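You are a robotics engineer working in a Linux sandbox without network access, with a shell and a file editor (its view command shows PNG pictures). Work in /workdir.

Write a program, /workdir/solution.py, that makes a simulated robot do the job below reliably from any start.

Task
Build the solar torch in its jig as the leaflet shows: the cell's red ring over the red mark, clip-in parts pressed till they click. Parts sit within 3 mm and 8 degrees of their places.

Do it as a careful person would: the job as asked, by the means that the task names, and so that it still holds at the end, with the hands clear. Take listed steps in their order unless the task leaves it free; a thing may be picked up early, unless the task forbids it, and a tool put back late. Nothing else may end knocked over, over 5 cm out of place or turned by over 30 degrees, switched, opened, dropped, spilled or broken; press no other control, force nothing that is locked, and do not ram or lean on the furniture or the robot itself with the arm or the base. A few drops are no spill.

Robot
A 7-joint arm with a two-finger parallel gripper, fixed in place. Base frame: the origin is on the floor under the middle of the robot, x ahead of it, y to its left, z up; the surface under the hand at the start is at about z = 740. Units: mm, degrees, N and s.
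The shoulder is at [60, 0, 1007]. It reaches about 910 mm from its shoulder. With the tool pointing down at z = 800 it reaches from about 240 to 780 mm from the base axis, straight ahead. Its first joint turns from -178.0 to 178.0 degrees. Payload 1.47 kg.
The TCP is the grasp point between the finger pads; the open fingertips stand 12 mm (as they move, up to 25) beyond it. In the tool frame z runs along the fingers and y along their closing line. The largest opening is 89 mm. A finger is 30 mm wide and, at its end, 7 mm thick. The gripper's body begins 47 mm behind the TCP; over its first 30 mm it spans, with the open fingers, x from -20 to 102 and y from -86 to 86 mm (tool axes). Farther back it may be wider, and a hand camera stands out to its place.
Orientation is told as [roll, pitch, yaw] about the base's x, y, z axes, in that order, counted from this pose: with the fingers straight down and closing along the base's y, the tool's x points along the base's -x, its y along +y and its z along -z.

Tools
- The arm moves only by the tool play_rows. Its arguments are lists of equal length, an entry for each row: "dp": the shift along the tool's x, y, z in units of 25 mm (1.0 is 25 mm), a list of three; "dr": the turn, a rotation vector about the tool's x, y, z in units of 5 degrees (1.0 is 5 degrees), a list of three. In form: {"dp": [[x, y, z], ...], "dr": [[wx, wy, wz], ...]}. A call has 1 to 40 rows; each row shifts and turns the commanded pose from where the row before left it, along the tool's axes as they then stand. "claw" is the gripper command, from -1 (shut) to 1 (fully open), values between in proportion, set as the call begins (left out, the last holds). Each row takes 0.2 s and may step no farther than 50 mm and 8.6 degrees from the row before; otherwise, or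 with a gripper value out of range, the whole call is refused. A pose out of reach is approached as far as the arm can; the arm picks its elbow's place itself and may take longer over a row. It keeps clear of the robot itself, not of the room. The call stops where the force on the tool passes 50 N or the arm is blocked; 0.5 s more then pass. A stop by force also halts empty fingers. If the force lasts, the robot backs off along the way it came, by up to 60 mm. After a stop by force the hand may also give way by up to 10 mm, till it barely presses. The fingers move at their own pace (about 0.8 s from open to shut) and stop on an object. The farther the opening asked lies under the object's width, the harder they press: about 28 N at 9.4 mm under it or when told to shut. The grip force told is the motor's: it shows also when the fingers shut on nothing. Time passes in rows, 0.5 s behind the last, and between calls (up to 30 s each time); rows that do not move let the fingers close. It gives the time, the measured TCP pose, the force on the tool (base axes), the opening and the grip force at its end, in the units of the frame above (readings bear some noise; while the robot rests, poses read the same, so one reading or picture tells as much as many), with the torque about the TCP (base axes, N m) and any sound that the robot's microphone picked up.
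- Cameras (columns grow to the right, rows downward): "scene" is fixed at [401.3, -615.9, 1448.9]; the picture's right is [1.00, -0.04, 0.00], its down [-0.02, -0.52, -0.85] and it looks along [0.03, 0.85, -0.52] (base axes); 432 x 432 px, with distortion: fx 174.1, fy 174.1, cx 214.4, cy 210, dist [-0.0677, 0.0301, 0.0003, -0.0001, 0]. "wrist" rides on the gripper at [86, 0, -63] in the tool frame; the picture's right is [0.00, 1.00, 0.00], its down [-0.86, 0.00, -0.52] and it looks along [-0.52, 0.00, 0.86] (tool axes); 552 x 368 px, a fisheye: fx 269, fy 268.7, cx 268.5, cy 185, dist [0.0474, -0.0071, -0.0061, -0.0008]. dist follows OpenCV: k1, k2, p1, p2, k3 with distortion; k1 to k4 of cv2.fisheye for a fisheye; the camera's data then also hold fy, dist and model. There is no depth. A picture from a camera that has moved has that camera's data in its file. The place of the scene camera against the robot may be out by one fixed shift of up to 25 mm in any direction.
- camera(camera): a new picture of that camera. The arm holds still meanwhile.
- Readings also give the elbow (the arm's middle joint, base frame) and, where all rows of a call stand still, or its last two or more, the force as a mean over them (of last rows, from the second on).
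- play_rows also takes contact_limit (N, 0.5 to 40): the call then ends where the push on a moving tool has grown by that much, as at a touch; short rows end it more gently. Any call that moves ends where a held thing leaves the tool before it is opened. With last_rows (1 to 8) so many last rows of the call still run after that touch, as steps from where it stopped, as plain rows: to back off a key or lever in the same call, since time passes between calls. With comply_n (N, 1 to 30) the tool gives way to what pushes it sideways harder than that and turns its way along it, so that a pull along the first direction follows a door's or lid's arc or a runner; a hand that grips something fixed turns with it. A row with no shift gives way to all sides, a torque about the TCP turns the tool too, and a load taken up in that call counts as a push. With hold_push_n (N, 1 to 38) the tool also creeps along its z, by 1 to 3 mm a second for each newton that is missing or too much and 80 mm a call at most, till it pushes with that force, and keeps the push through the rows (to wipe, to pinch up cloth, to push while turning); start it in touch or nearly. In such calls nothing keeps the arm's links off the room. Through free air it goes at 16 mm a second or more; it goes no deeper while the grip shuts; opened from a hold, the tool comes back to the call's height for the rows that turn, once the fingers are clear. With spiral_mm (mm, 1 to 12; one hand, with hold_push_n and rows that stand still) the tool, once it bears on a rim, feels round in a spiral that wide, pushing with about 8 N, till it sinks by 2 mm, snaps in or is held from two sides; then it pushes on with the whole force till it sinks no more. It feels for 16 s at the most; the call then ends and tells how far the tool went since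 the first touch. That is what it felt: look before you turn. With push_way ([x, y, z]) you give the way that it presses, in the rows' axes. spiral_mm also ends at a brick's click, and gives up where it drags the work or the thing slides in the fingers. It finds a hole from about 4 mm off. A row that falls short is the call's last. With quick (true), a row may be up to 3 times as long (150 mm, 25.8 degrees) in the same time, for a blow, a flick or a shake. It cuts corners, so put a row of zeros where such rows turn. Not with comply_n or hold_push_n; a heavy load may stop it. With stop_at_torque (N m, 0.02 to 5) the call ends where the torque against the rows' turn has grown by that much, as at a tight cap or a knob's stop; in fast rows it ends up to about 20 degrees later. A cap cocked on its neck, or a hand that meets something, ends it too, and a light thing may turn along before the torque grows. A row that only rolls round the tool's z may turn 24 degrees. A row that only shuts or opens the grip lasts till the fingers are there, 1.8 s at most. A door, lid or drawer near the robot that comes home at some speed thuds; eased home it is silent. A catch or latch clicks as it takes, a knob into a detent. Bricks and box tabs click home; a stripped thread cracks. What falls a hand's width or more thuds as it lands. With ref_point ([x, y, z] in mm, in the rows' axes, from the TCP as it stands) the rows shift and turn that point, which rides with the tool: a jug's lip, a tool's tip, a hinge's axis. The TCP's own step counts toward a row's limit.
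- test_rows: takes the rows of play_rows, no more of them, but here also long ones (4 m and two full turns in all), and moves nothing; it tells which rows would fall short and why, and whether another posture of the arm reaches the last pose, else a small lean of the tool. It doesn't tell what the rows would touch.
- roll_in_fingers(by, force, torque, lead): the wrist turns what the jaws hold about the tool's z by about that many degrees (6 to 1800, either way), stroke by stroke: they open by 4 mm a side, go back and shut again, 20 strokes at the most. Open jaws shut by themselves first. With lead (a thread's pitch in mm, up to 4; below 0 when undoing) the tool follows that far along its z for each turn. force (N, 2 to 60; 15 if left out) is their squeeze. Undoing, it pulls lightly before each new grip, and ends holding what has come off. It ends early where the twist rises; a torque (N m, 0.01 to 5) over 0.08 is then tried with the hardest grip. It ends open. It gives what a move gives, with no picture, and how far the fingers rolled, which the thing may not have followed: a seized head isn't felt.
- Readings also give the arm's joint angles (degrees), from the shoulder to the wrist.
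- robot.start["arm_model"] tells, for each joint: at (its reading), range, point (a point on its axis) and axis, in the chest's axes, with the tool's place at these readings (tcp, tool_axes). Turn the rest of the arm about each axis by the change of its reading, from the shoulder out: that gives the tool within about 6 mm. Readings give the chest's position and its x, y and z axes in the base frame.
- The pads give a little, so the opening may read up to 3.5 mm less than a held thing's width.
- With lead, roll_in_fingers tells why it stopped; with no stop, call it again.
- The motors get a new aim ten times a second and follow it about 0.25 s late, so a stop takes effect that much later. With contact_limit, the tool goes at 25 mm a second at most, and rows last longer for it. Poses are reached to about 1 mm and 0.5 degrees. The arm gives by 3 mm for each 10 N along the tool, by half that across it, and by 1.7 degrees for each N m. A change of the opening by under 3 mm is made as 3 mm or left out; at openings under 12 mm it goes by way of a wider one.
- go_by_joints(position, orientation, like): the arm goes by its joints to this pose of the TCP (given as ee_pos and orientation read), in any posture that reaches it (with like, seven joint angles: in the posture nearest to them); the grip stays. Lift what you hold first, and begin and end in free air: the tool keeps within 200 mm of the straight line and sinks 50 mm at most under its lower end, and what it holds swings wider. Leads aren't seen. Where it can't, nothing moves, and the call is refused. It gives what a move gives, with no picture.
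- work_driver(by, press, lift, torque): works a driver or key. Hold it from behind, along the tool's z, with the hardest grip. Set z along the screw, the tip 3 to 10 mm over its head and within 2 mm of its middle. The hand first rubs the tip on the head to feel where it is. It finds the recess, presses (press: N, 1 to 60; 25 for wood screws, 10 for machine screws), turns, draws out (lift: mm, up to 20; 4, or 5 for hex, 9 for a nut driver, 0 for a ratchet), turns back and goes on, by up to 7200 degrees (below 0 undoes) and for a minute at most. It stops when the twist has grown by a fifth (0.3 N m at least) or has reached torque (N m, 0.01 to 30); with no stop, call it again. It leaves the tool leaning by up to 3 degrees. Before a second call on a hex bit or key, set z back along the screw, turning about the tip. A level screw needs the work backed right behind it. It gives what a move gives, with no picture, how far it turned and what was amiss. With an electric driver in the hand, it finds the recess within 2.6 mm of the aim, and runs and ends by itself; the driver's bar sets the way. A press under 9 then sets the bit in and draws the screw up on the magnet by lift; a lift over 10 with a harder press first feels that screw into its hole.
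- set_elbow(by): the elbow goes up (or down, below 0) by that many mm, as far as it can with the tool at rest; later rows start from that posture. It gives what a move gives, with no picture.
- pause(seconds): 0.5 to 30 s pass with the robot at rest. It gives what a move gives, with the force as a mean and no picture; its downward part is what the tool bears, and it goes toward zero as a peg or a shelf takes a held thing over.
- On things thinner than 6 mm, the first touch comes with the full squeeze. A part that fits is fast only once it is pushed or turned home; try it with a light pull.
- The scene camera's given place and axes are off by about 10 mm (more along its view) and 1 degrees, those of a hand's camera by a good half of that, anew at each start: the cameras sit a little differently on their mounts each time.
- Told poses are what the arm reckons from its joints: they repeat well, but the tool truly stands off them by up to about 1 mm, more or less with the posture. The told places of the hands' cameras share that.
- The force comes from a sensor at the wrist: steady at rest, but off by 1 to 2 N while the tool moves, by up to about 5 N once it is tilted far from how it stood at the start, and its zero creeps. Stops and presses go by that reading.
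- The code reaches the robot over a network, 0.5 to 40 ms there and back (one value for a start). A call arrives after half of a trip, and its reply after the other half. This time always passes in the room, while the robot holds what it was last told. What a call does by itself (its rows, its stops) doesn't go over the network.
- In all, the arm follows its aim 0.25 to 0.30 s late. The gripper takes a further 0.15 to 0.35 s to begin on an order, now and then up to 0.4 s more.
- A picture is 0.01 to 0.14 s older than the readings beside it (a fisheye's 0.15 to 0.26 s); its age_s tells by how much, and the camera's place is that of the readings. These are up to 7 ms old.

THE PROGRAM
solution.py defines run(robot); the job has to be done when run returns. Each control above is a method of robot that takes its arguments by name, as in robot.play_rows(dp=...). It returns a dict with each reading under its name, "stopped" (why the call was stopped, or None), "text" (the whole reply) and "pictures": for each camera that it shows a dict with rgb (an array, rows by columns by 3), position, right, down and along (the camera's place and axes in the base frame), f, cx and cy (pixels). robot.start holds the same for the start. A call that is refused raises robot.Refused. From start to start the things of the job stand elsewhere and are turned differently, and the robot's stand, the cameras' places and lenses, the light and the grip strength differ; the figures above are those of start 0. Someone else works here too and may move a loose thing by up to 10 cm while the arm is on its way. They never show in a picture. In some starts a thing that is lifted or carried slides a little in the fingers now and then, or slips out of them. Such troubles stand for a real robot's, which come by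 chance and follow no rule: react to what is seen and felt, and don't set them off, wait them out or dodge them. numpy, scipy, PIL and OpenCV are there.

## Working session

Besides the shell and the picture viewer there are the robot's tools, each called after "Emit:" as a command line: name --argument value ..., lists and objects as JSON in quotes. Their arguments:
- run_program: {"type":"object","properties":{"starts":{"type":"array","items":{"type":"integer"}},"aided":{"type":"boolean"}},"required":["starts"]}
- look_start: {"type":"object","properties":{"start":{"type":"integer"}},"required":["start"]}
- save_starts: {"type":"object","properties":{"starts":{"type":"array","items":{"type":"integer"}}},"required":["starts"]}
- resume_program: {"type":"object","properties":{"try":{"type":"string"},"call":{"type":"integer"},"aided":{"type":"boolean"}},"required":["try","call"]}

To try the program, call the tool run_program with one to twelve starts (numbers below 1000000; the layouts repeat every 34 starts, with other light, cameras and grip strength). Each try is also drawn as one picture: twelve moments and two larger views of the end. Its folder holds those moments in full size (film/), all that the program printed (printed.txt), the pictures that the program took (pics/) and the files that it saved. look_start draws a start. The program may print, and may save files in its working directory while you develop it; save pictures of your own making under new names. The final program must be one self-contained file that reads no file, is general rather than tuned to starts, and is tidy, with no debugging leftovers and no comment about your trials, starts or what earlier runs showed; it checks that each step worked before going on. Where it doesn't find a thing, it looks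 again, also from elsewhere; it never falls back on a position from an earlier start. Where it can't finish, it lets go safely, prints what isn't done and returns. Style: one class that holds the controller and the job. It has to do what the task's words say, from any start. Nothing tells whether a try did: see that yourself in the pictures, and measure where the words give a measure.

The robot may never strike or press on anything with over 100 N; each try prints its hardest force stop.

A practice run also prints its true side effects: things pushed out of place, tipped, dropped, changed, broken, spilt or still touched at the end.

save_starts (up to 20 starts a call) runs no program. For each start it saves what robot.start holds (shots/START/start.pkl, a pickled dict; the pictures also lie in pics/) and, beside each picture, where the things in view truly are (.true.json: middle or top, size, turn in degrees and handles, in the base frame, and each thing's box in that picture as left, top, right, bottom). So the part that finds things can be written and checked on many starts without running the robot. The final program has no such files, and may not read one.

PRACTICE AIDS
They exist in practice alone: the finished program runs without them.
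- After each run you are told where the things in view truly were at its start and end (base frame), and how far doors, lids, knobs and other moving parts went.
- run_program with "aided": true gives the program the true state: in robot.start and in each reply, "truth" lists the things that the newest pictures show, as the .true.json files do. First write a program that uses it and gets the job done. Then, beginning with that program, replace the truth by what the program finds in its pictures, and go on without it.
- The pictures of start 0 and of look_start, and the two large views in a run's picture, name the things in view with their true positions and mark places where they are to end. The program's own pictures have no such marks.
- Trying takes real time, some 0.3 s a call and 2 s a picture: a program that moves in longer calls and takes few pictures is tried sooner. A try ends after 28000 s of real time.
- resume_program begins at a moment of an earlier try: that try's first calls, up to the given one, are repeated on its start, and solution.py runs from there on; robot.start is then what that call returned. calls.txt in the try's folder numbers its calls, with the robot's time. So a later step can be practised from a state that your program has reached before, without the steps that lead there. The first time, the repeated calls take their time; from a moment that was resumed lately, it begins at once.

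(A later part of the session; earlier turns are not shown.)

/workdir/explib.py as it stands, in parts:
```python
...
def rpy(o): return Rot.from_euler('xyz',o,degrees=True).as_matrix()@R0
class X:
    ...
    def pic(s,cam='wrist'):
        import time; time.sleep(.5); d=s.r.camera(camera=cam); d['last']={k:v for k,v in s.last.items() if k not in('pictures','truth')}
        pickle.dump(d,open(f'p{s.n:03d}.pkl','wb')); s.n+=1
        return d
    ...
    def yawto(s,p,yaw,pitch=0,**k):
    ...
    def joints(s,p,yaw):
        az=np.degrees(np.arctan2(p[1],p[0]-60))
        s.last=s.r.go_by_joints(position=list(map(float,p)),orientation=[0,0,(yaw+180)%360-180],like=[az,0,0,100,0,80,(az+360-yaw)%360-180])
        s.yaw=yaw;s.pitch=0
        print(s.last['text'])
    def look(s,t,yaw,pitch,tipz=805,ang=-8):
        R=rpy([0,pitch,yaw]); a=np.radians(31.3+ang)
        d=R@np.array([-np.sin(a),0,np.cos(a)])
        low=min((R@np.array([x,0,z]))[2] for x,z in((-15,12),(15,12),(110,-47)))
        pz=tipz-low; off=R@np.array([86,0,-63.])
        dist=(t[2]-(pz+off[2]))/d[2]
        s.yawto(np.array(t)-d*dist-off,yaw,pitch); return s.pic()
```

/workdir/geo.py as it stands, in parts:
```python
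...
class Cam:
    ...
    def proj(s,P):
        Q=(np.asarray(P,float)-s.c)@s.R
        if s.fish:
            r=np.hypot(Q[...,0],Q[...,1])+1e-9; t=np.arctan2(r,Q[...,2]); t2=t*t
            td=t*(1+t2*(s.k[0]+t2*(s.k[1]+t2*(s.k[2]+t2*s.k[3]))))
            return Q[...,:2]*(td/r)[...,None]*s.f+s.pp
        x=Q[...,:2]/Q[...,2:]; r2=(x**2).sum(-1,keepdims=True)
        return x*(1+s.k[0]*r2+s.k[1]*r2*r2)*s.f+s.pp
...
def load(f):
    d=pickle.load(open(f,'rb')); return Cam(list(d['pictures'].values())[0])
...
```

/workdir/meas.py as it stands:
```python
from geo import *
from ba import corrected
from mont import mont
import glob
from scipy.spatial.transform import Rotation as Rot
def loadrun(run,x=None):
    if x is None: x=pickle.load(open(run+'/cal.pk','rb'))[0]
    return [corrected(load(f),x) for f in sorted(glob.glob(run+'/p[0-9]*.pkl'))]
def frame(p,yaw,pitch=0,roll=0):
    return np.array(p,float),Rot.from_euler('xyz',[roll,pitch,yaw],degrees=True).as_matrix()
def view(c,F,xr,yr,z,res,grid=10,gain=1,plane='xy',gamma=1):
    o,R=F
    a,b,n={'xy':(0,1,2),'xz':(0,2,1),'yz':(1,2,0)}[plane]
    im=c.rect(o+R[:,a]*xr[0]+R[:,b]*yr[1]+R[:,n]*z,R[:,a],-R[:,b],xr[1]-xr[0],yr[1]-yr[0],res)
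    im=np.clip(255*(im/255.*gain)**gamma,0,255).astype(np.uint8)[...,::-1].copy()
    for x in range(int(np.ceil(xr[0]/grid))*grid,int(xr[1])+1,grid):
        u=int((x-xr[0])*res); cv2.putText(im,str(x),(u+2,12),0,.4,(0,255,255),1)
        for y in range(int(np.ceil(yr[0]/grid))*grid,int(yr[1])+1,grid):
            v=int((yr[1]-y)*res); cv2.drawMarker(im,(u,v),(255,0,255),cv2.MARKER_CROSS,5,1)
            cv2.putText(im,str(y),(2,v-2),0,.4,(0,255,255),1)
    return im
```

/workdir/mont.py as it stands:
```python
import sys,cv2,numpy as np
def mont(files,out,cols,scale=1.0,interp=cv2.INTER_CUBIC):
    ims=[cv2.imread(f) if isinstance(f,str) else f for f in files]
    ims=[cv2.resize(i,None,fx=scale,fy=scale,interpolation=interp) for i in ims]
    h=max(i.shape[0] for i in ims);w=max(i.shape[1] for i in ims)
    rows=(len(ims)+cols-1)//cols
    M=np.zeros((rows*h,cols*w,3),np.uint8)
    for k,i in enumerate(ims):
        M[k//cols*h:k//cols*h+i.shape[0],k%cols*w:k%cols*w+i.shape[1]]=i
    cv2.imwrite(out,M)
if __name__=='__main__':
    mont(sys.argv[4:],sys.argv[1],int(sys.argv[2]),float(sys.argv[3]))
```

View /workdir/v/a.png

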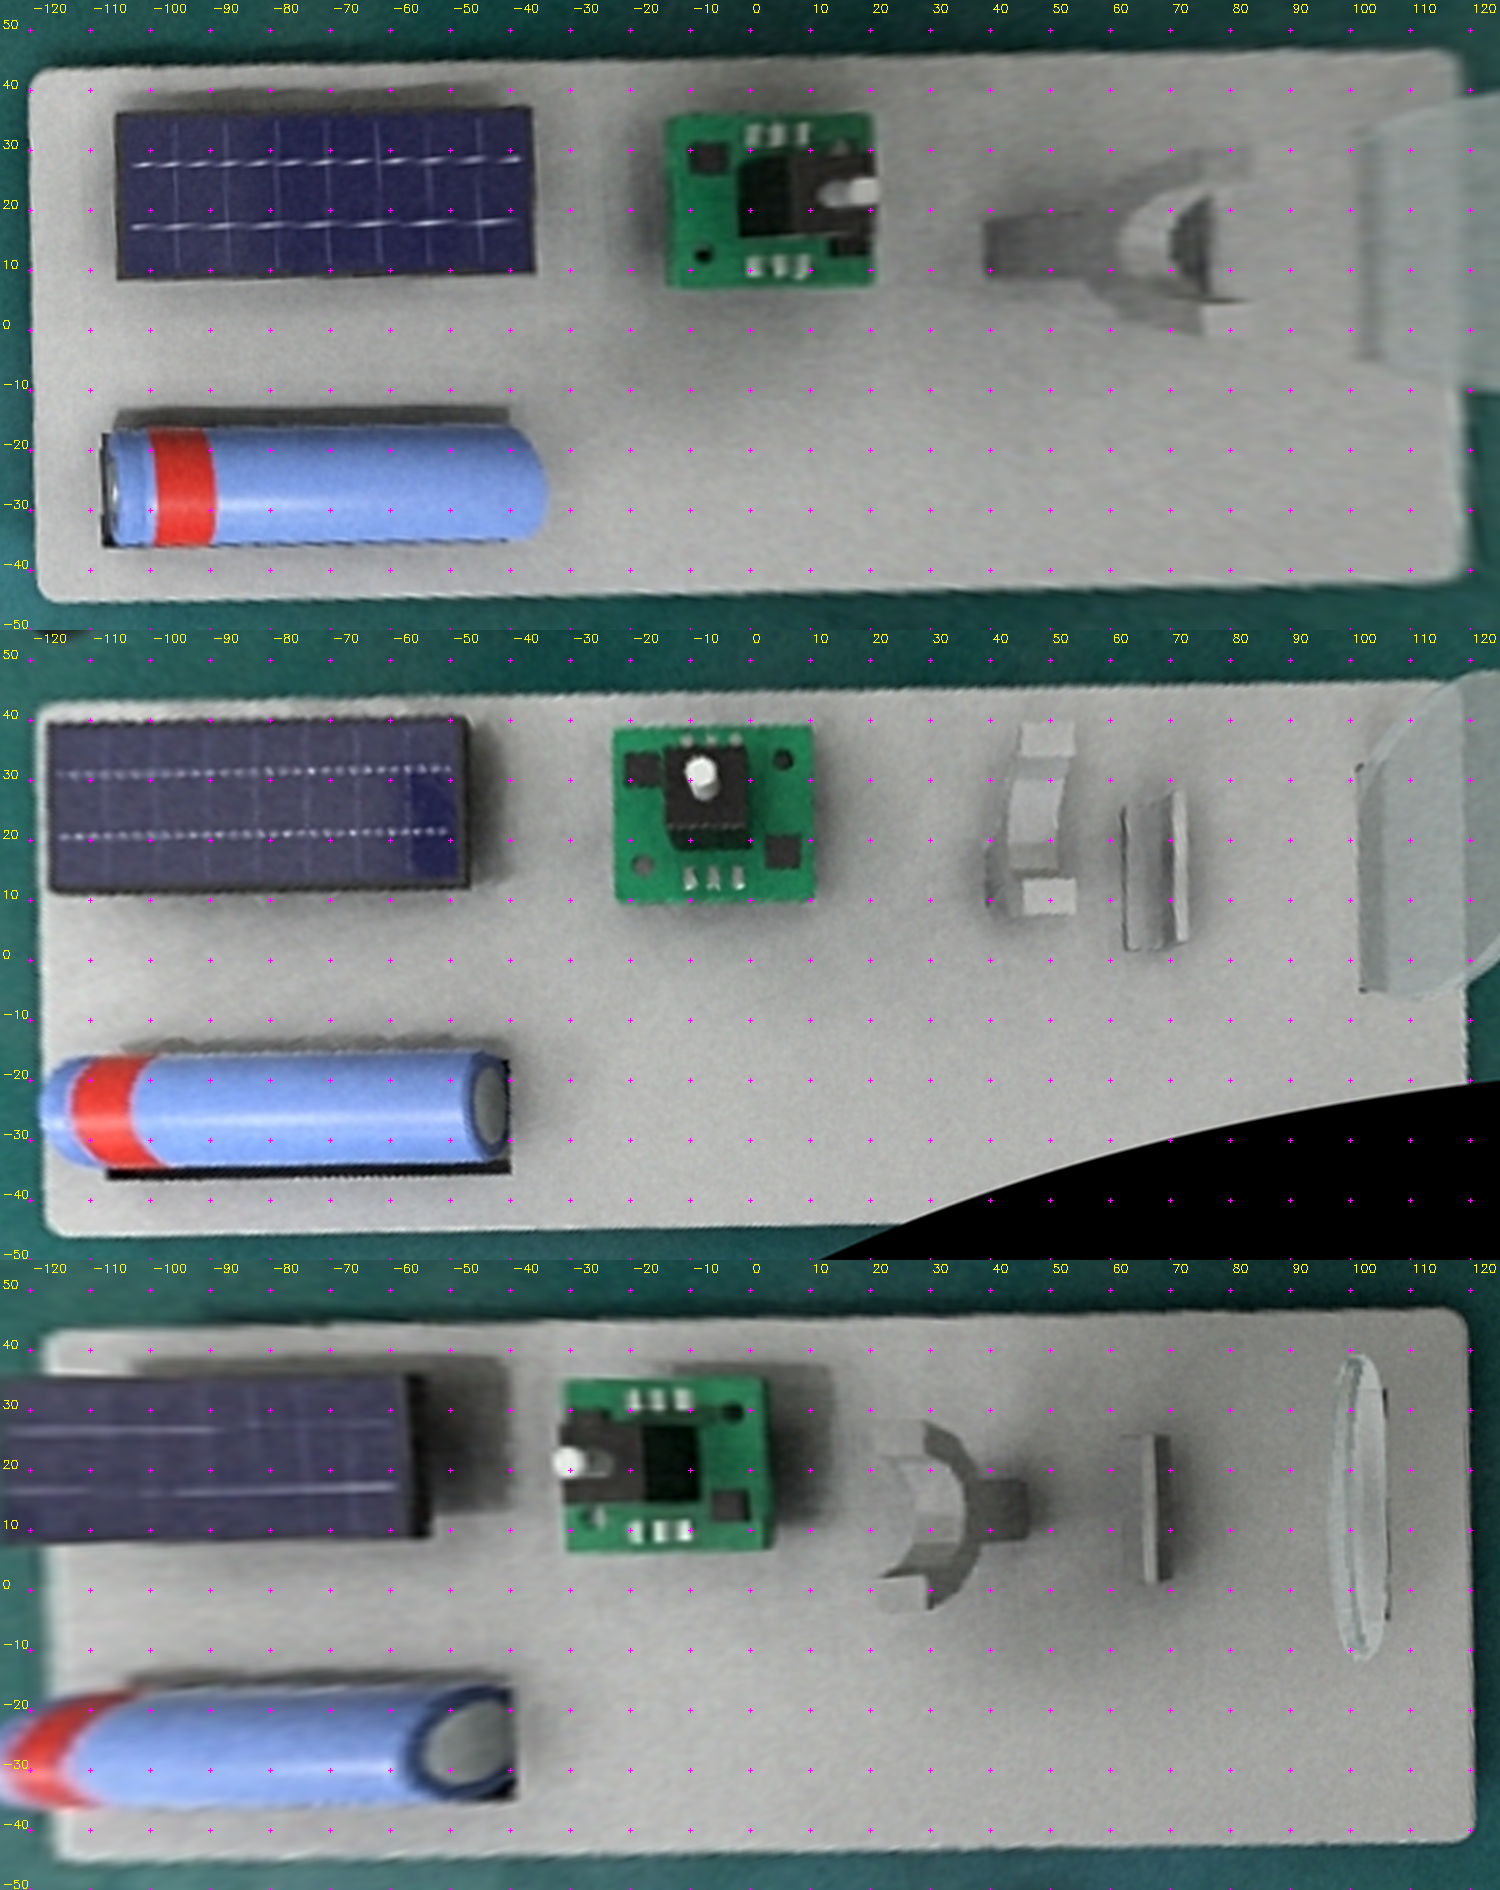

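View /workdir/v/b.png

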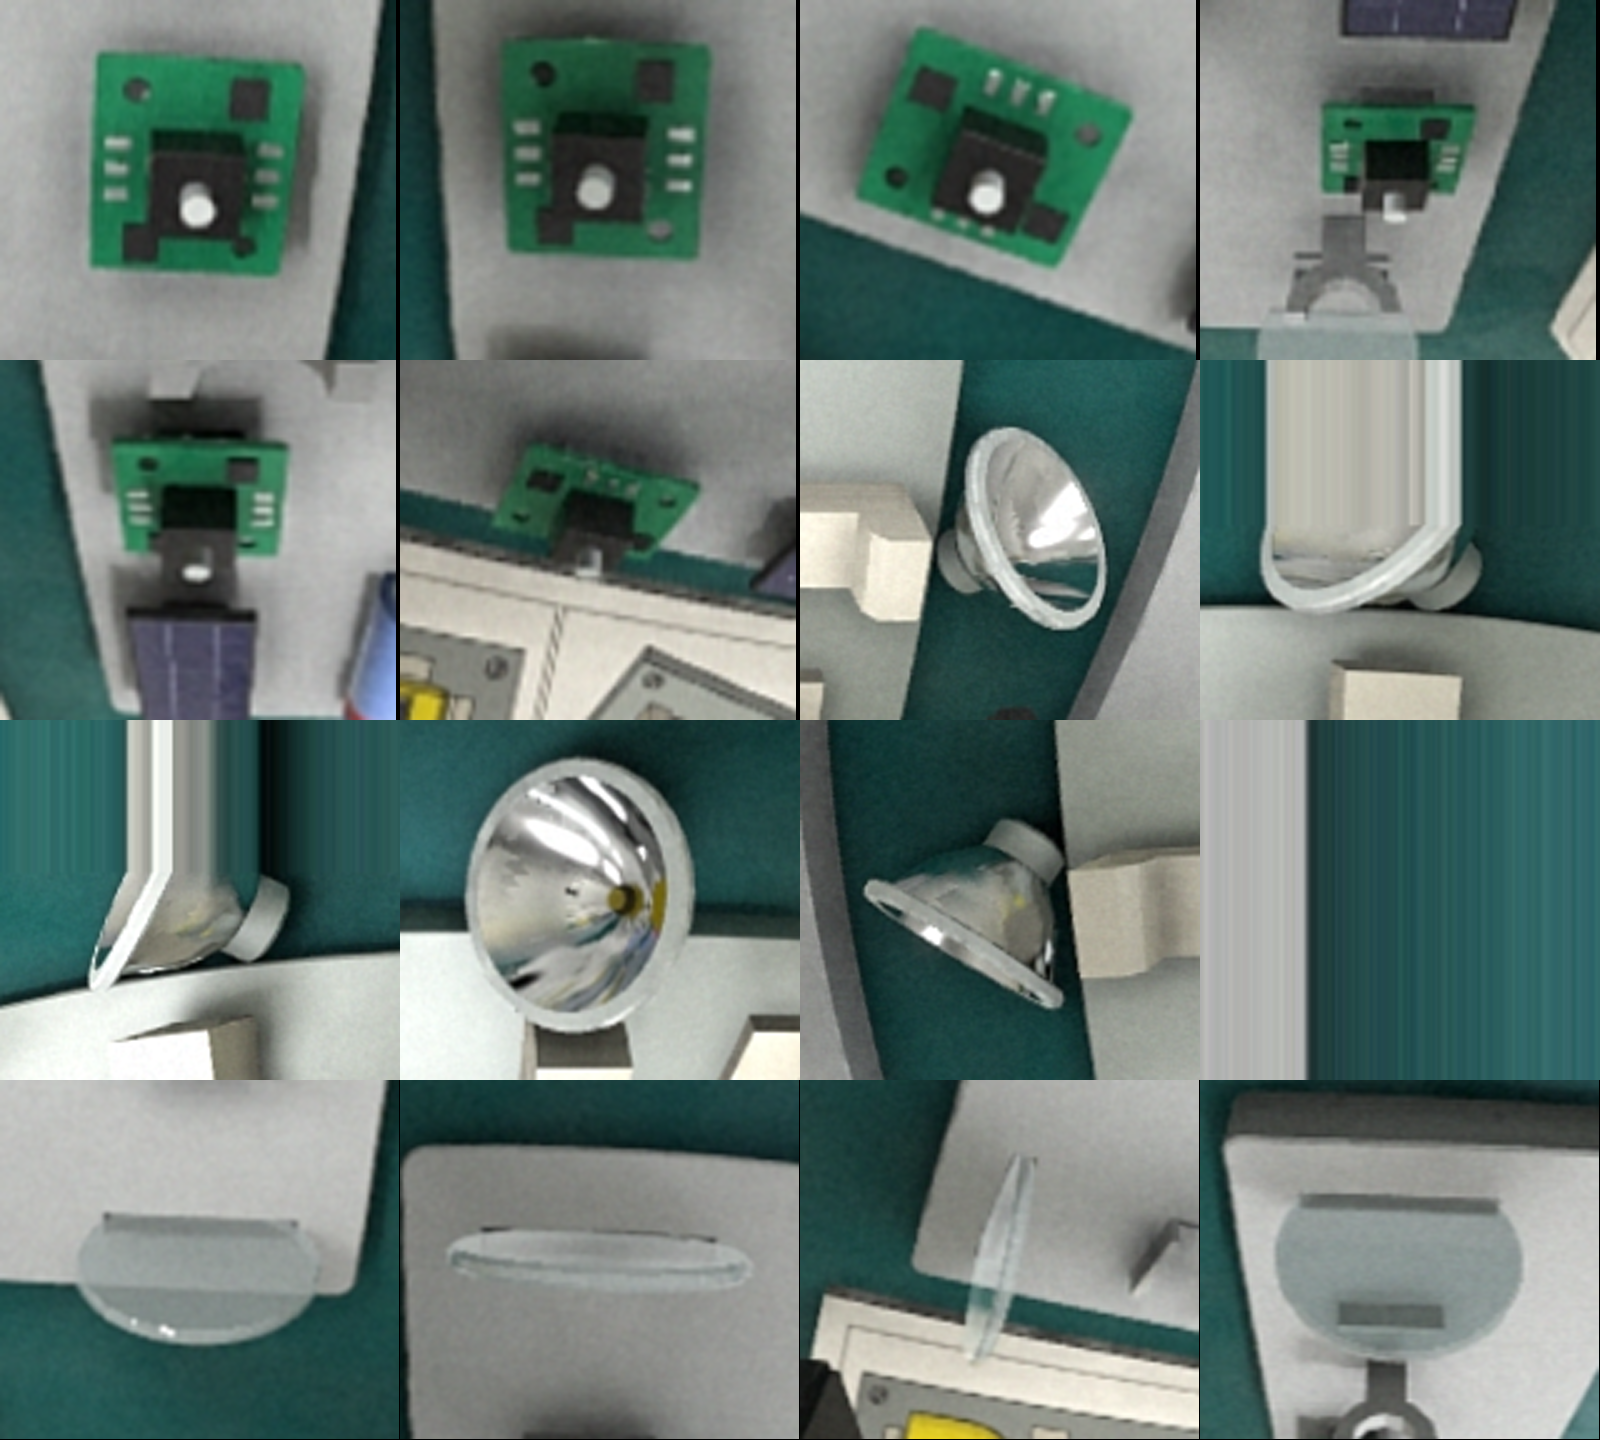

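```bash
cd /workdir
mkdir -p src && cat > src/a_head.py <<'E'
"""Builds the solar torch in its jig, guided by the wrist camera and the force sensor.

Frames: the torch's x runs from its tail to its head, z points up and the origin lies in the middle
of the plane in which the two shells meet. Poses are 4x4 matrices; units are mm, degrees and N.
"""
import time
from types import SimpleNamespace

import cv2
import numpy as np
from scipy.spatial.transform import Rotation

DOWN = np.diag([-1.0, 1.0, -1.0])
UP = np.array([0.0, 0.0, 1.0])
CAMERA_IN_TOOL = np.array([86.0, 0.0, -63.0])
SHOULDER = np.array([60.0, 0.0])
OPEN = 89.0


# ---------------------------------------------------------------------------------- geometry

def turn(vector):
    """Rotation matrix of a rotation vector in degrees."""
    return cv2.Rodrigues(np.radians(np.asarray(vector, float)))[0]


def turn_vector(matrix):
    return np.degrees(Rotation.from_matrix(matrix).as_rotvec())


def pose(position=(0, 0, 0), yaw=0.0, pitch=0.0, rotation=None):
    out = np.eye(4)
    out[:3, :3] = turn([0, 0, yaw]) @ turn([0, pitch, 0]) if rotation is None else rotation
    out[:3, 3] = position
    return out


def shift(x=0.0, y=0.0, z=0.0):
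    return pose((x, y, z))


def apply(frame, points):
    return np.asarray(points, float) @ frame[:3, :3].T + frame[:3, 3]


def inverse(frame):
    return pose(-frame[:3, :3].T @ frame[:3, 3], rotation=frame[:3, :3].T)


def heading(frame):
    return float(np.degrees(np.arctan2(frame[1, 0], frame[0, 0])))


def wrap(angle):
    return (angle + 180.0) % 360.0 - 180.0


def unit(vectors):
    vectors = np.asarray(vectors, float)
    return vectors / (np.linalg.norm(vectors, axis=-1, keepdims=True) + 1e-12)


def hand(position, yaw, pitch=0.0):
    """Pose of the tool. With yaw 0 its camera stands on the -x side and looks towards +x."""
    return pose(position, yaw, pitch) @ pose(rotation=DOWN)


def tip_depth(gap):
    """How far the fingertips stand beyond the TCP at this opening."""
    return np.sqrt(55.0 ** 2 - (gap / 2 - 9.0) ** 2) - 29.85


def azimuth(position):
    return float(np.degrees(np.arctan2(position[1] - SHOULDER[1], position[0] - SHOULDER[0])))


def yaw_and_lean(tool):
    """Splits the tool's turn into a yaw and a lean from the upright."""
    axis = np.cross(UP, -tool[:3, 2])
    lean = unit(axis) * np.degrees(np.arctan2(np.linalg.norm(axis), -tool[2, 2]))
    return heading(turn(-lean) @ tool[:3, :3] @ DOWN), lean


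def wrist_angle(tool):
    """The angle that the last joint takes at this pose of the tool."""
    return wrap(azimuth(tool[:3, 3]) + 180.0 - yaw_and_lean(tool)[0])


# ----------------------------------------------------------------------------------- cameras

def project(view, points):
    """Pixels of points that are given in the camera's own axes."""
    radius = np.hypot(points[..., 0], points[..., 1]) + 1e-9
    k = view.dist
    if view.fisheye:
        angle = np.arctan2(radius, points[..., 2])
        a2 = angle * angle
        bent = angle * (1 + a2 * (k[0] + a2 * (k[1] + a2 * (k[2] + a2 * k[3]))))
    else:
        slope = np.minimum(radius / np.maximum(points[..., 2], 1e-6), 3.0)
        bent = slope * (1 + k[0] * slope ** 2 + k[1] * slope ** 4)
    return points[..., :2] * (bent / radius)[..., None] * view.focal + view.centre


def pixels(view, points):
    """Pixels of points that are given in the base frame."""
    return project(view, (np.asarray(points, float) - view.pose[:3, 3]) @ view.pose[:3, :3])


def rays(view, where):
    """Directions, in the base frame, of pixels of the wrist camera."""
    plane = (np.asarray(where, float) - view.centre) / view.focal
    bent = np.linalg.norm(plane, axis=-1, keepdims=True) + 1e-9
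    angle, k = bent, view.dist
    for _ in range(6):
        a2 = angle * angle
        angle = bent / (1 + a2 * (k[0] + a2 * (k[1] + a2 * (k[2] + a2 * k[3]))))
    return np.concatenate([plane * np.sin(angle) / bent, np.cos(angle)], -1) @ view.pose[:3, :3].T


def sample(image, where, outside=0.0):
    where = np.asarray(where, np.float32)
    grid = where if where.ndim == 3 else where[None]
    out = cv2.remap(image, grid[..., 0], grid[..., 1], cv2.INTER_LINEAR,
                    borderMode=cv2.BORDER_CONSTANT, borderValue=outside)
    return out if where.ndim == 3 else out[0]
E
cat > body.py <<'E'
import pickle
def run(robot):
    x=X(robot)
    T={t['name']:t for t in robot.start['truth']}
    az=0 if T['torch cell']['centre'][0]>500 else -90
    B=Rot.from_euler('z',az,degrees=True).as_matrix()
    x.joints(B@[500,-130,1050],az+180)
    for y in (-130,70,270):
        R=rpy([0,18,az+180])
        x.yawto(B@[640,y,1060]-R@np.array([86,0,-63.]),az+180,18); x.pic()
    c=np.array(T['reflector cup']['centre']) if 'reflector cup' in T else B@[600,0,750]
    x.look(c,az+90,0,850,-5)
    x.look(c,az+180,0,850,-5)
    x.look(c,az+270,0,850,-5)
E
sed -i "s/        print(s.last\['text'\])/        pass/" explib.py; cat explib.py body.py > solution.py
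```

```text
(no output)
```

Emit:
run_program --starts '[0]' --aided true

```text
start 0: the program ran to its end; ended at 20 s after 13 calls; force stops 0; side effects: none; picture: runs/009_start0/film.png
truly, at the start (base frame, mm): green torch shell middle [569.0, 182.0, 751.0], turned 8.0 degrees; switch board middle [768.0, -30.0, 769.0], turned -96.0 degrees; reflector cup middle [694.0, -26.0, 762.0], turned -161.0 degrees; torch lens middle [749.0, -137.0, 766.0], turned -96.0 degrees; torch cell middle [732.0, 45.0, 758.0], turned 84.0 degrees; yellow torch shell middle [571.0, -198.0, 753.0], turned -38.0 degrees; narrow solar panel middle [778.0, 40.0, 764.0], turned -96.0 degrees; mirror disc middle [572.0, 286.0, 748.0], turned -90.0 degrees
truly, at the end (base frame, mm): green torch shell middle [569.0, 182.0, 751.0], turned 8.0 degrees; switch board middle [768.0, -30.0, 769.0], turned -96.0 degrees; reflector cup middle [694.0, -26.0, 762.0], turned -161.0 degrees; torch lens middle [749.0, -137.0, 766.0], turned -96.0 degrees; torch cell middle [732.0, 45.0, 758.0], turned 84.0 degrees; yellow torch shell middle [571.0, -198.0, 753.0], turned -38.0 degrees; narrow solar panel middle [778.0, 40.0, 764.0], turned -96.0 degrees; push button middle [613.0, 20.0, 753.0], turned 174.0 degrees; torch parts holder middle [748.0, -33.0, 759.0], turned -96.0 degrees; torch leaflet middle [927.0, -52.0, 873.0], turned -88.0 degrees; capacitor middle [712.0, -329.0, 765.0], turned -90.0 degrees; relay middle [657.0, -329.0, 761.0], turned -90.0 degrees; blue terminal block middle [602.0, -329.0, 755.0], turned -90.0 degrees; mirror disc middle [572.0, 286.0, 748.0], turned -90.0 degrees; capacitor middle [712.0, -379.0, 765.0], turned 90.0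 degrees; grey terminal block middle [657.0, -379.0, 755.0], turned -90.0 degrees
```

View /workdir/runs/009_start0/film.png

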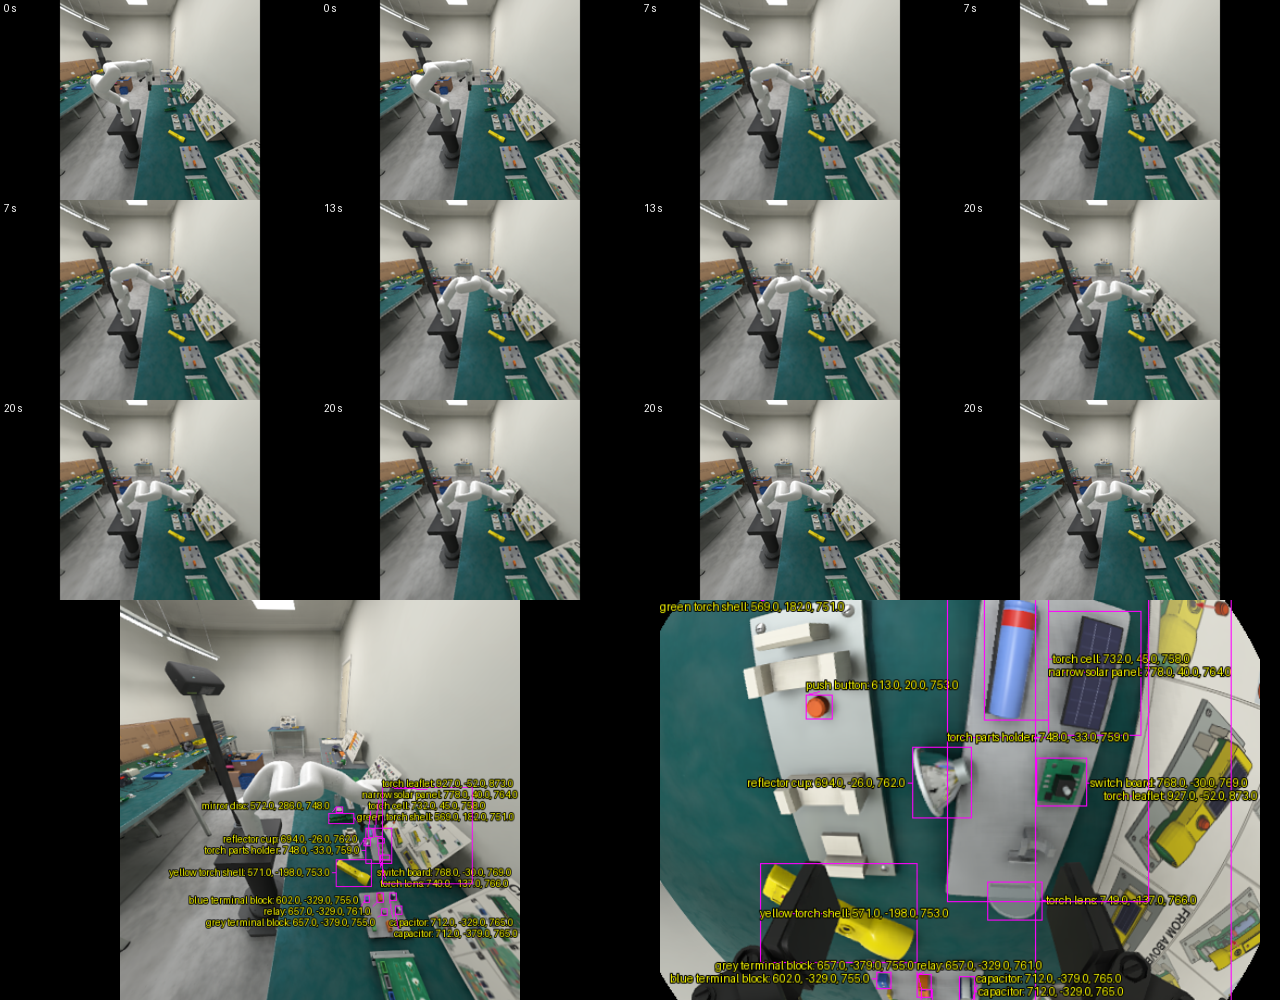

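```bash
cd /workdir && python3 mont.py v/a.png 3 1 $(ls runs/009_start0/pics/*wrist.png | tail -6)
```

```text
(no output)
```

View /workdir/v/a.png

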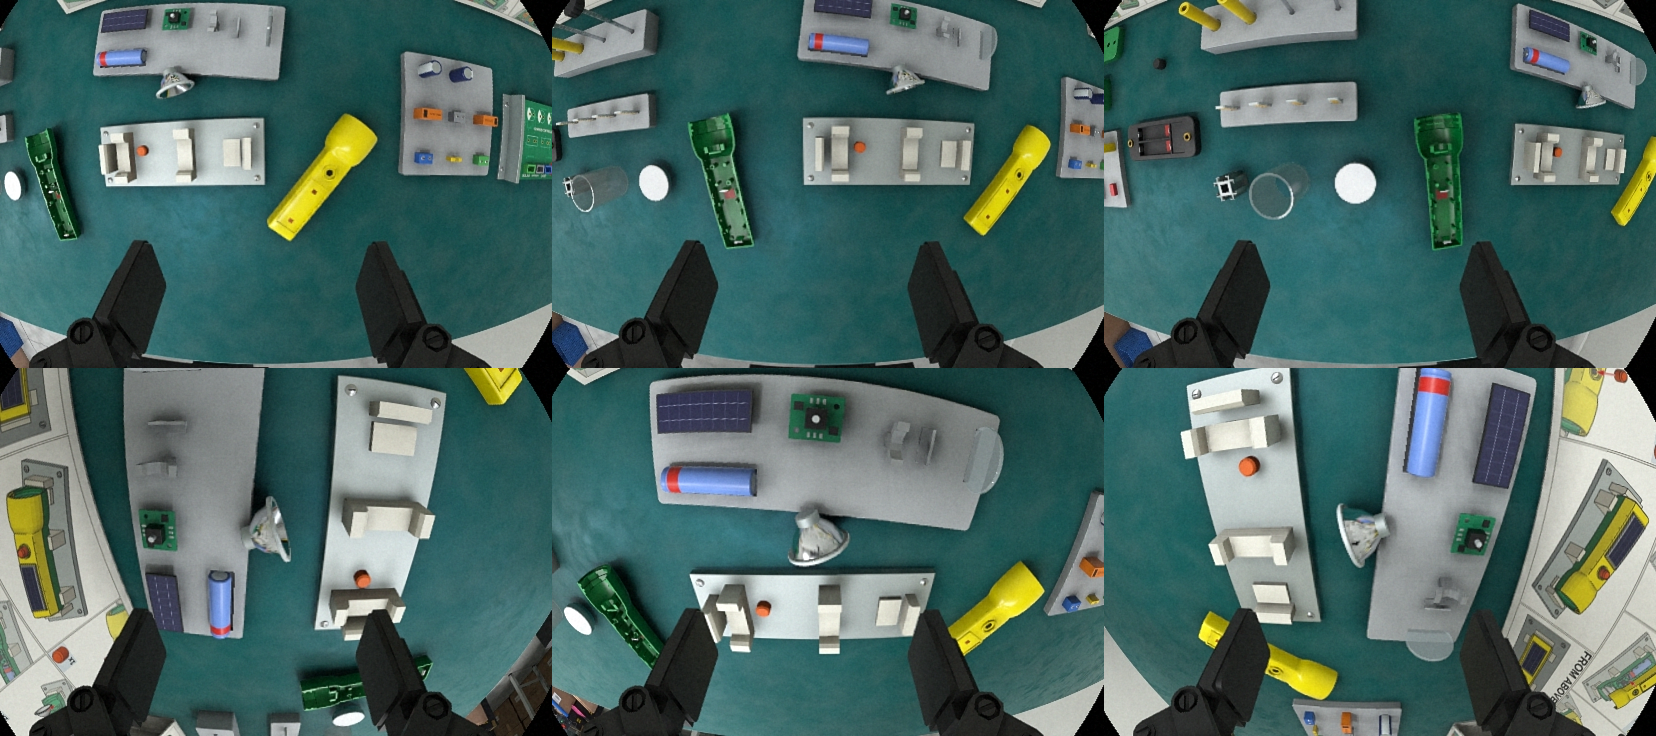

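```bash
cd /workdir && cat > t1.py <<'E'
from meas import *
from explib import rpy
C=loadrun('runs/008_start6')
ims=[]
for i in (24,56,57,59):
    L=pickle.load(open(f'runs/008_start6/p{i:03d}.pkl','rb'))['last']
    p=np.array(L['ee_pos']);R=rpy(L['orientation']);g=L['finger_gap']
    c=C[i]; S=3
    print(R.T@(np.array(c.d['position'])-p), (R.T@np.array([c.d['right'],c.d['down'],c.d['along']]).T).round(3).tolist())
    im=cv2.resize((255*(c.rgb/255.)**.45).astype(np.uint8),None,fx=S,fy=S,interpolation=cv2.INTER_CUBIC)[...,::-1].copy()
    tip=np.sqrt(55**2-(g/2-9)**2)-29.85
    for sg in (1,-1):
        for x in (15,-15):
          for y in (0,7):
            for z in (0,10,20,30,40):
                u=(c.proj(p+R@[x,sg*(g/2+y),tip-z])+.5)*S
                cv2.circle(im,tuple(u.astype(int)),2,(0,0,255) if y==0 else (0,255,255),-1)
    ims.append(im[200*S:,20*S:520*S] if i==24 else im[200*S:,100*S:430*S] if i==56 else im[200*S:,185*S:350*S] )
a=np.vstack([ims[0][:,:1485],np.hstack([ims[1],ims[3]])])
cv2.imwrite('v/a.png',a)
C=loadrun('runs/006_start6',pickle.load(open('runs/008_start6/cal.pk','rb'))[0])
C8=loadrun('runs/008_start6')
F=frame([410,-84,740],-164)
mont([view(C8[i],F,(-90,90),(-32,32),18,8,5,gamma=1.3) for i in (38,39)]+[view(C[i],frame([396,-161,740],-174),(-90,90),(-32,32),18,8,5,gamma=1.3) for i in (36,)],'v/b.png',1)
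E
python3 t1.py
```

```text
[ 85.67869324   0.9197494  -62.99663154] [[-0.002, -0.858, -0.514], [1.0, -0.002, -0.0], [-0.001, -0.514, 0.858]]
[ 86.48500754  -0.65886586 -62.55061444] [[-0.002, -0.855, -0.518], [1.0, -0.001, -0.003], [0.002, -0.518, 0.855]]
[ 86.45045008  -0.71634836 -62.55003218] [[-0.0, -0.855, -0.518], [1.0, 0.001, -0.002], [0.002, -0.518, 0.855]]
[ 86.45045008  -0.71634836 -62.55003218] [[-0.0, -0.855, -0.518], [1.0, 0.001, -0.002], [0.002, -0.518, 0.855]]
```

View /workdir/v/a.png

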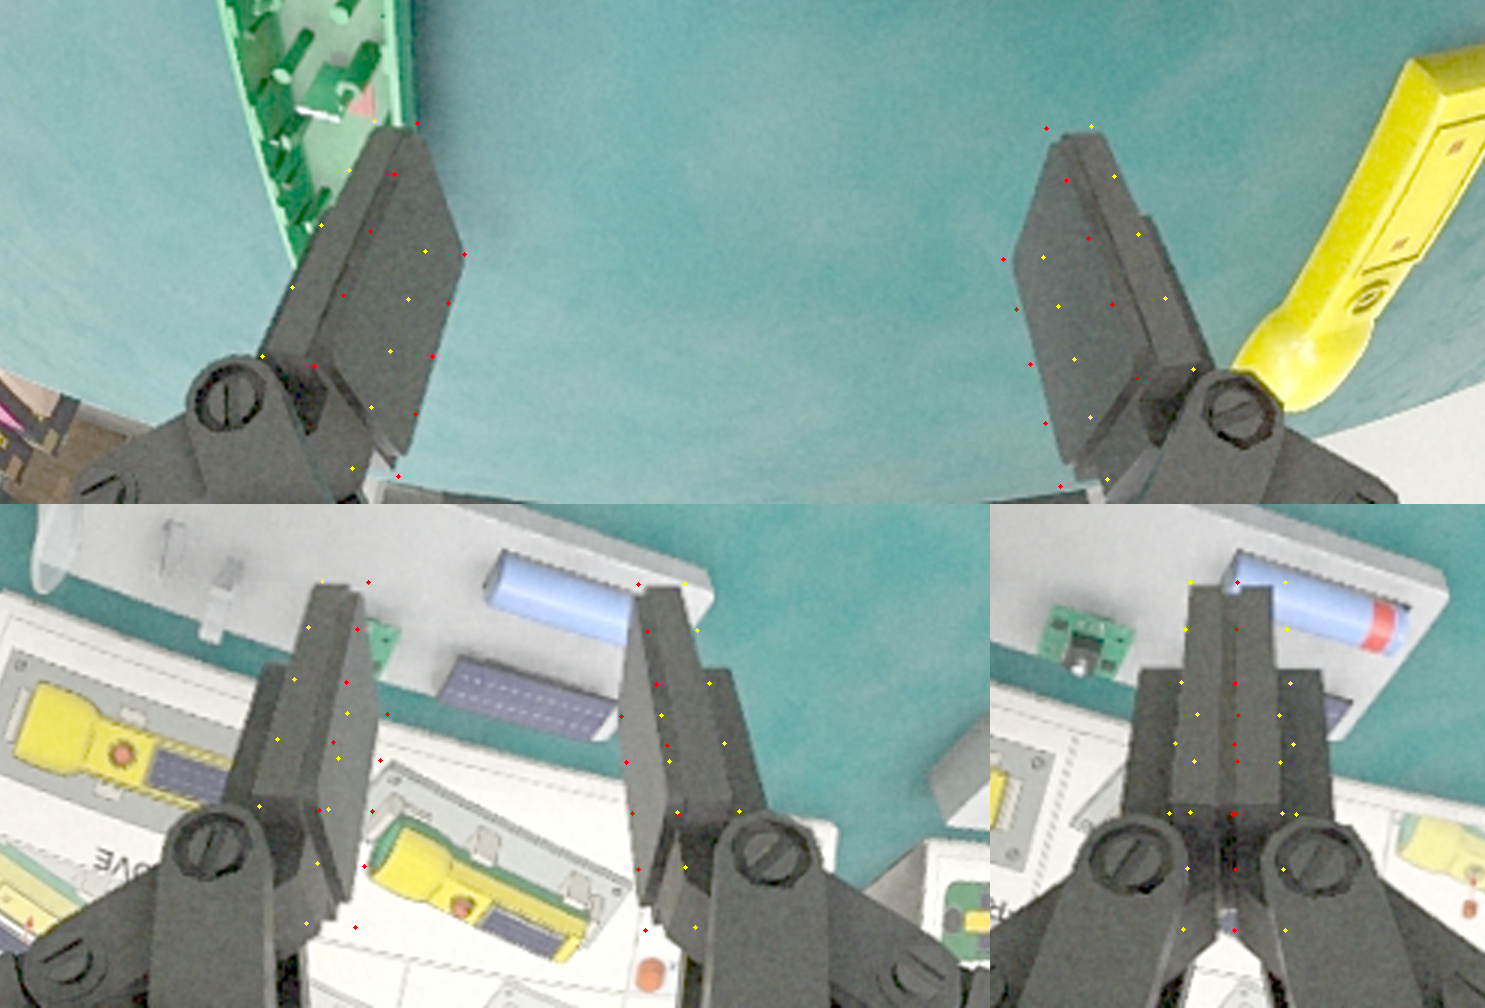

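View /workdir/v/b.png

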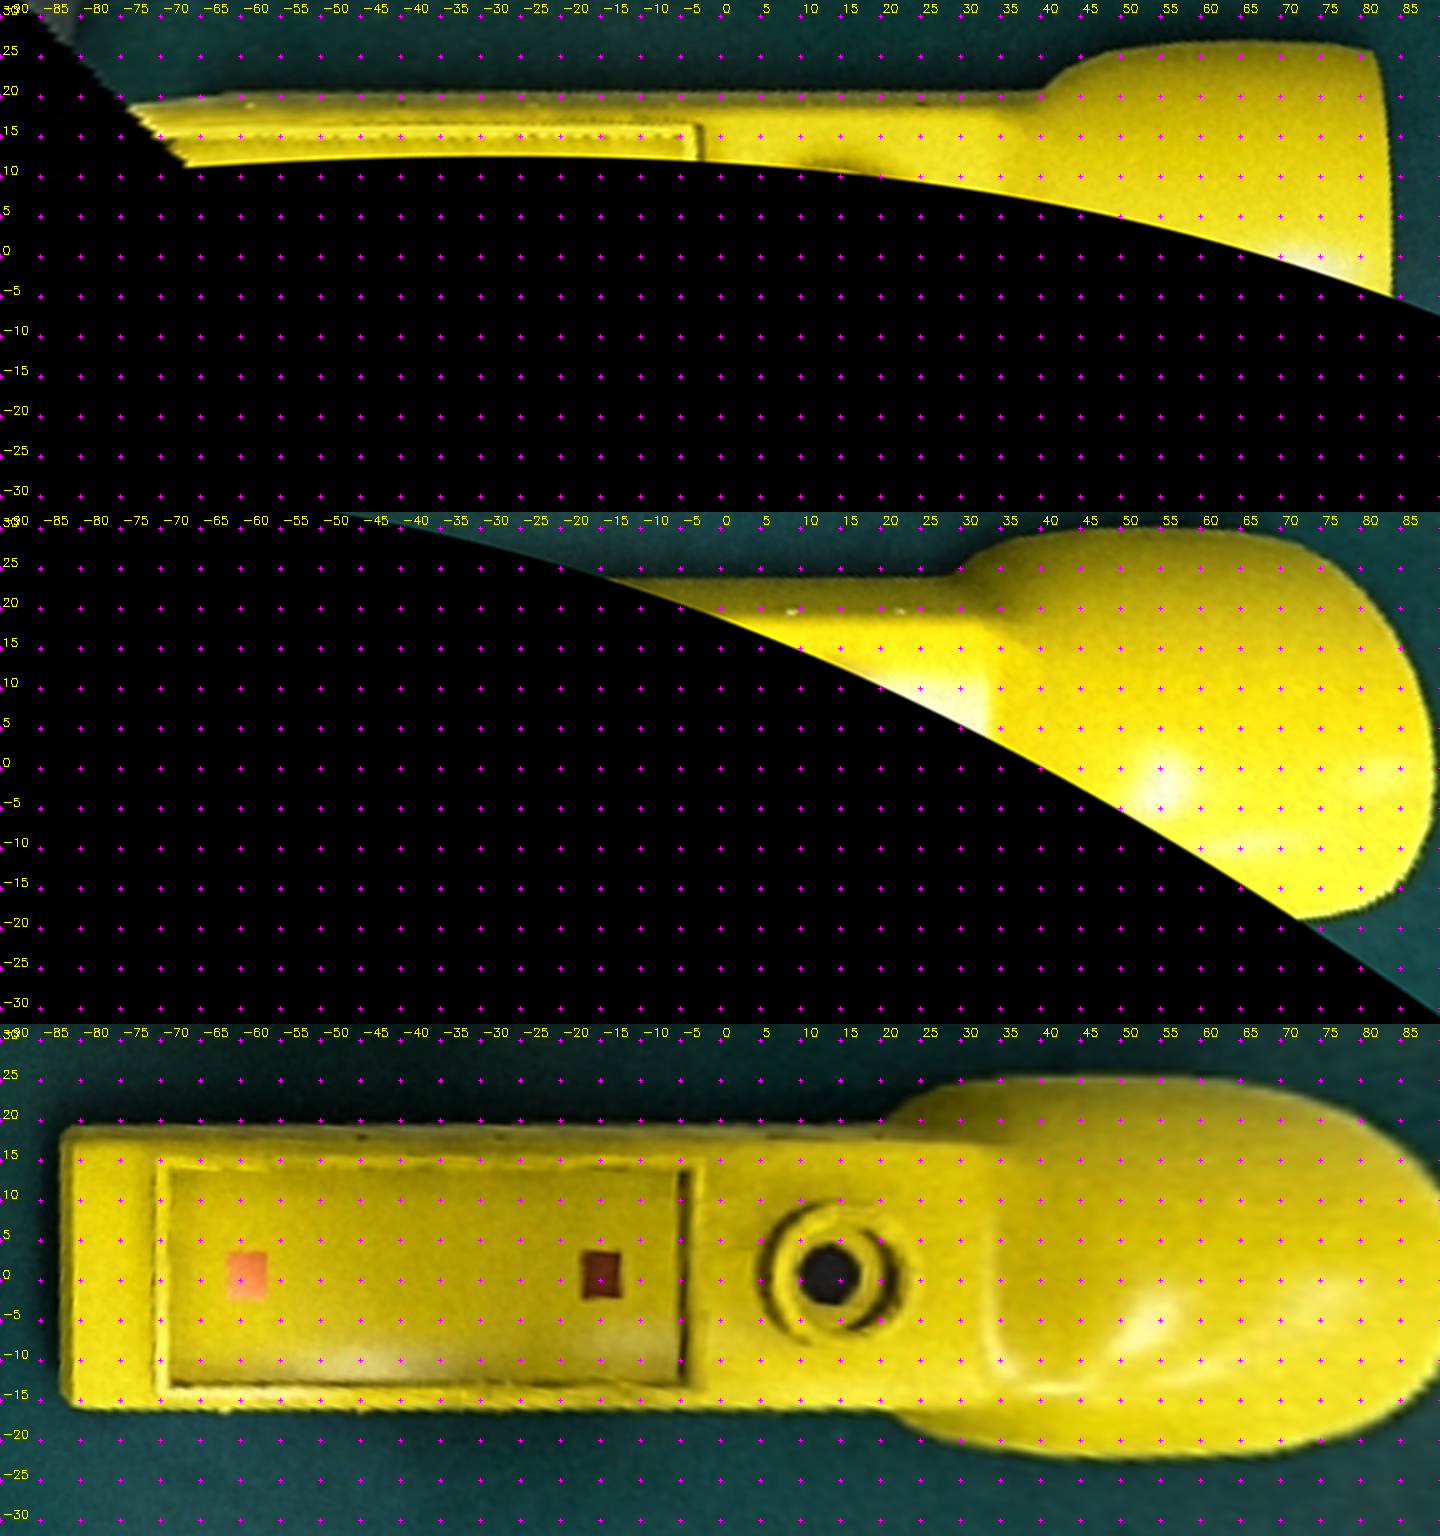

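```bash
cd /workdir
python3 -c "
import pickle,numpy as np
from explib import rpy
M=[]
for s in range(34):
    d=pickle.load(open(f'shots/{s}/start.pkl','rb')); c=d['pictures']['wrist'];R=rpy(d['orientation'])
    M.append(np.r_[R.T@(c['position']-d['ee_pos']),R.T@c['along'],R.T@c['right'],c['f'],c['cx'],c['cy'],c['dist'][0]])
M=np.array(M);np.set_printoptions(suppress=True,linewidth=200);print(M.mean(0).round(4),M.std(0).round(4),M[:6].round(4),sep='\n')
"
```

```text
[ 86.0807   0.1004 -62.7367  -0.5173  -0.       0.8559  -0.0002   1.      -0.0001 269.     268.5    185.       0.0474]
[0.7778 0.6881 0.1709 0.001  0.0009 0.0006 0.001  0.     0.0008 0.     0.     0.     0.    ]
[[ 87.0988   0.4561 -62.8     -0.5193  -0.0002   0.8546  -0.       1.       0.0002 269.     268.5    185.       0.0474]
 [ 86.5      0.9    -62.8     -0.5153  -0.0012   0.857   -0.0018   1.       0.0003 269.     268.5    185.       0.0474]
 [ 85.4      0.5    -62.8     -0.5168  -0.0007   0.8561  -0.0013   1.       0.     269.     268.5    185.       0.0474]
 [ 85.      -0.0484 -63.2     -0.5178   0.0001   0.8555  -0.0001   1.      -0.0002 269.     268.5    185.       0.0474]
 [ 85.3995   0.3491 -62.8     -0.5167   0.0001   0.8561   0.0002   1.       0.     269.     268.5    185.       0.0474]
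 [ 86.4081   0.7012 -62.9493  -0.5168   0.001    0.8561  -0.0001   1.      -0.0012 269.     268.5    185.       0.0474]]
```

```bash
cd /workdir && python3 -c "
import pickle,numpy as np
from explib import rpy
np.set_printoptions(suppress=True,linewidth=200)
m=np.array([86.08,0,-62.74])
d=pickle.load(open(f'shots/6/start.pkl','rb')); c=d['pictures']['wrist'];R=rpy(d['orientation']); print((c['position']-d['ee_pos']-R@m).round(2), np.array(d['arm_model']['tcp'])+d['chest position']-d['ee_pos'])
for i in range(0,60,3):
    d=pickle.load(open(f'runs/008_start6/p{i:03d}.pkl','rb'));L=d['last'];c=d['pictures']['wrist'];R=rpy(L['orientation'])
    print(L['ee_pos'],L['orientation'],(c['position']-L['ee_pos']-R@m).round(2))
"
```

```text
[-0.42 -0.9  -0.14] [0. 0. 0.]
[444.0, 204.4, 806.5] [0.1, 0.0, 76.0] [ 0.12 -1.55  0.46]
[450.2, 122.4, 811.4] [-0.7, -20.1, 76.3] [-0.5  -1.    0.47]
[445.2, 157.1, 806.3] [0.3, -0.2, 166.0] [-0.81 -0.94  0.46]
[562.6, 127.9, 810.0] [-0.1, -20.3, 166.1] [-0.17 -1.07  0.62]
[529.0, 91.2, 807.0] [0.1, 0.0, -103.8] [-0.23 -0.82 -0.04]
[476.8, 149.8, 806.9] [0.2, 0.2, -13.9] [-0.3  -0.91  0.46]
[427.0, 161.9, 811.4] [0.0, -20.1, -14.0] [-0.44 -0.87 -0.04]
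[549.5, -60.9, 811.6] [-0.1, -0.1, -89.9] [-0.16 -0.59  0.01]
[503.8, 55.8, 812.2] [0.2, -0.2, -179.8] [-0.4  -0.92  0.26]
[576.3, -16.0, 815.6] [0.4, -20.2, 179.9] [ 0.15 -0.16  0.54]
[550.7, -39.3, 812.8] [0.0, 0.0, 90.1] [-0.15 -0.62  0.26]
[436.6, -113.3, 806.3] [0.4, 0.1, 90.1] [-0.59 -1.03  0.01]
[389.1, -160.5, 807.1] [-0.4, 0.1, -179.8] [-0.27 -1.06  0.51]
[435.9, -208.0, 805.9] [-0.2, -0.1, -90.0] [-0.32 -0.79  0.41]
[714.1, -56.5, 816.7] [-0.2, 0.1, -90.0] [-0.22 -0.87  0.21]
[715.1, -54.7, 821.5] [-0.3, -20.1, -89.7] [-0.19 -1.5  -0.14]
[715.7, -46.4, 817.3] [0.2, -0.2, 89.8] [-1.02 -1.4   0.16]
[756.5, 71.0, 818.0] [-0.1, 0.3, 20.3] [-0.14 -0.45  1.01]
[683.0, -12.8, 820.9] [-0.4, -19.6, 20.4] [-0.42 -1.01 -0.13]
[598.9, 0.5, 899.6] [-0.4, -0.3, 19.9] [-0.1  -0.8  -0.19]
```

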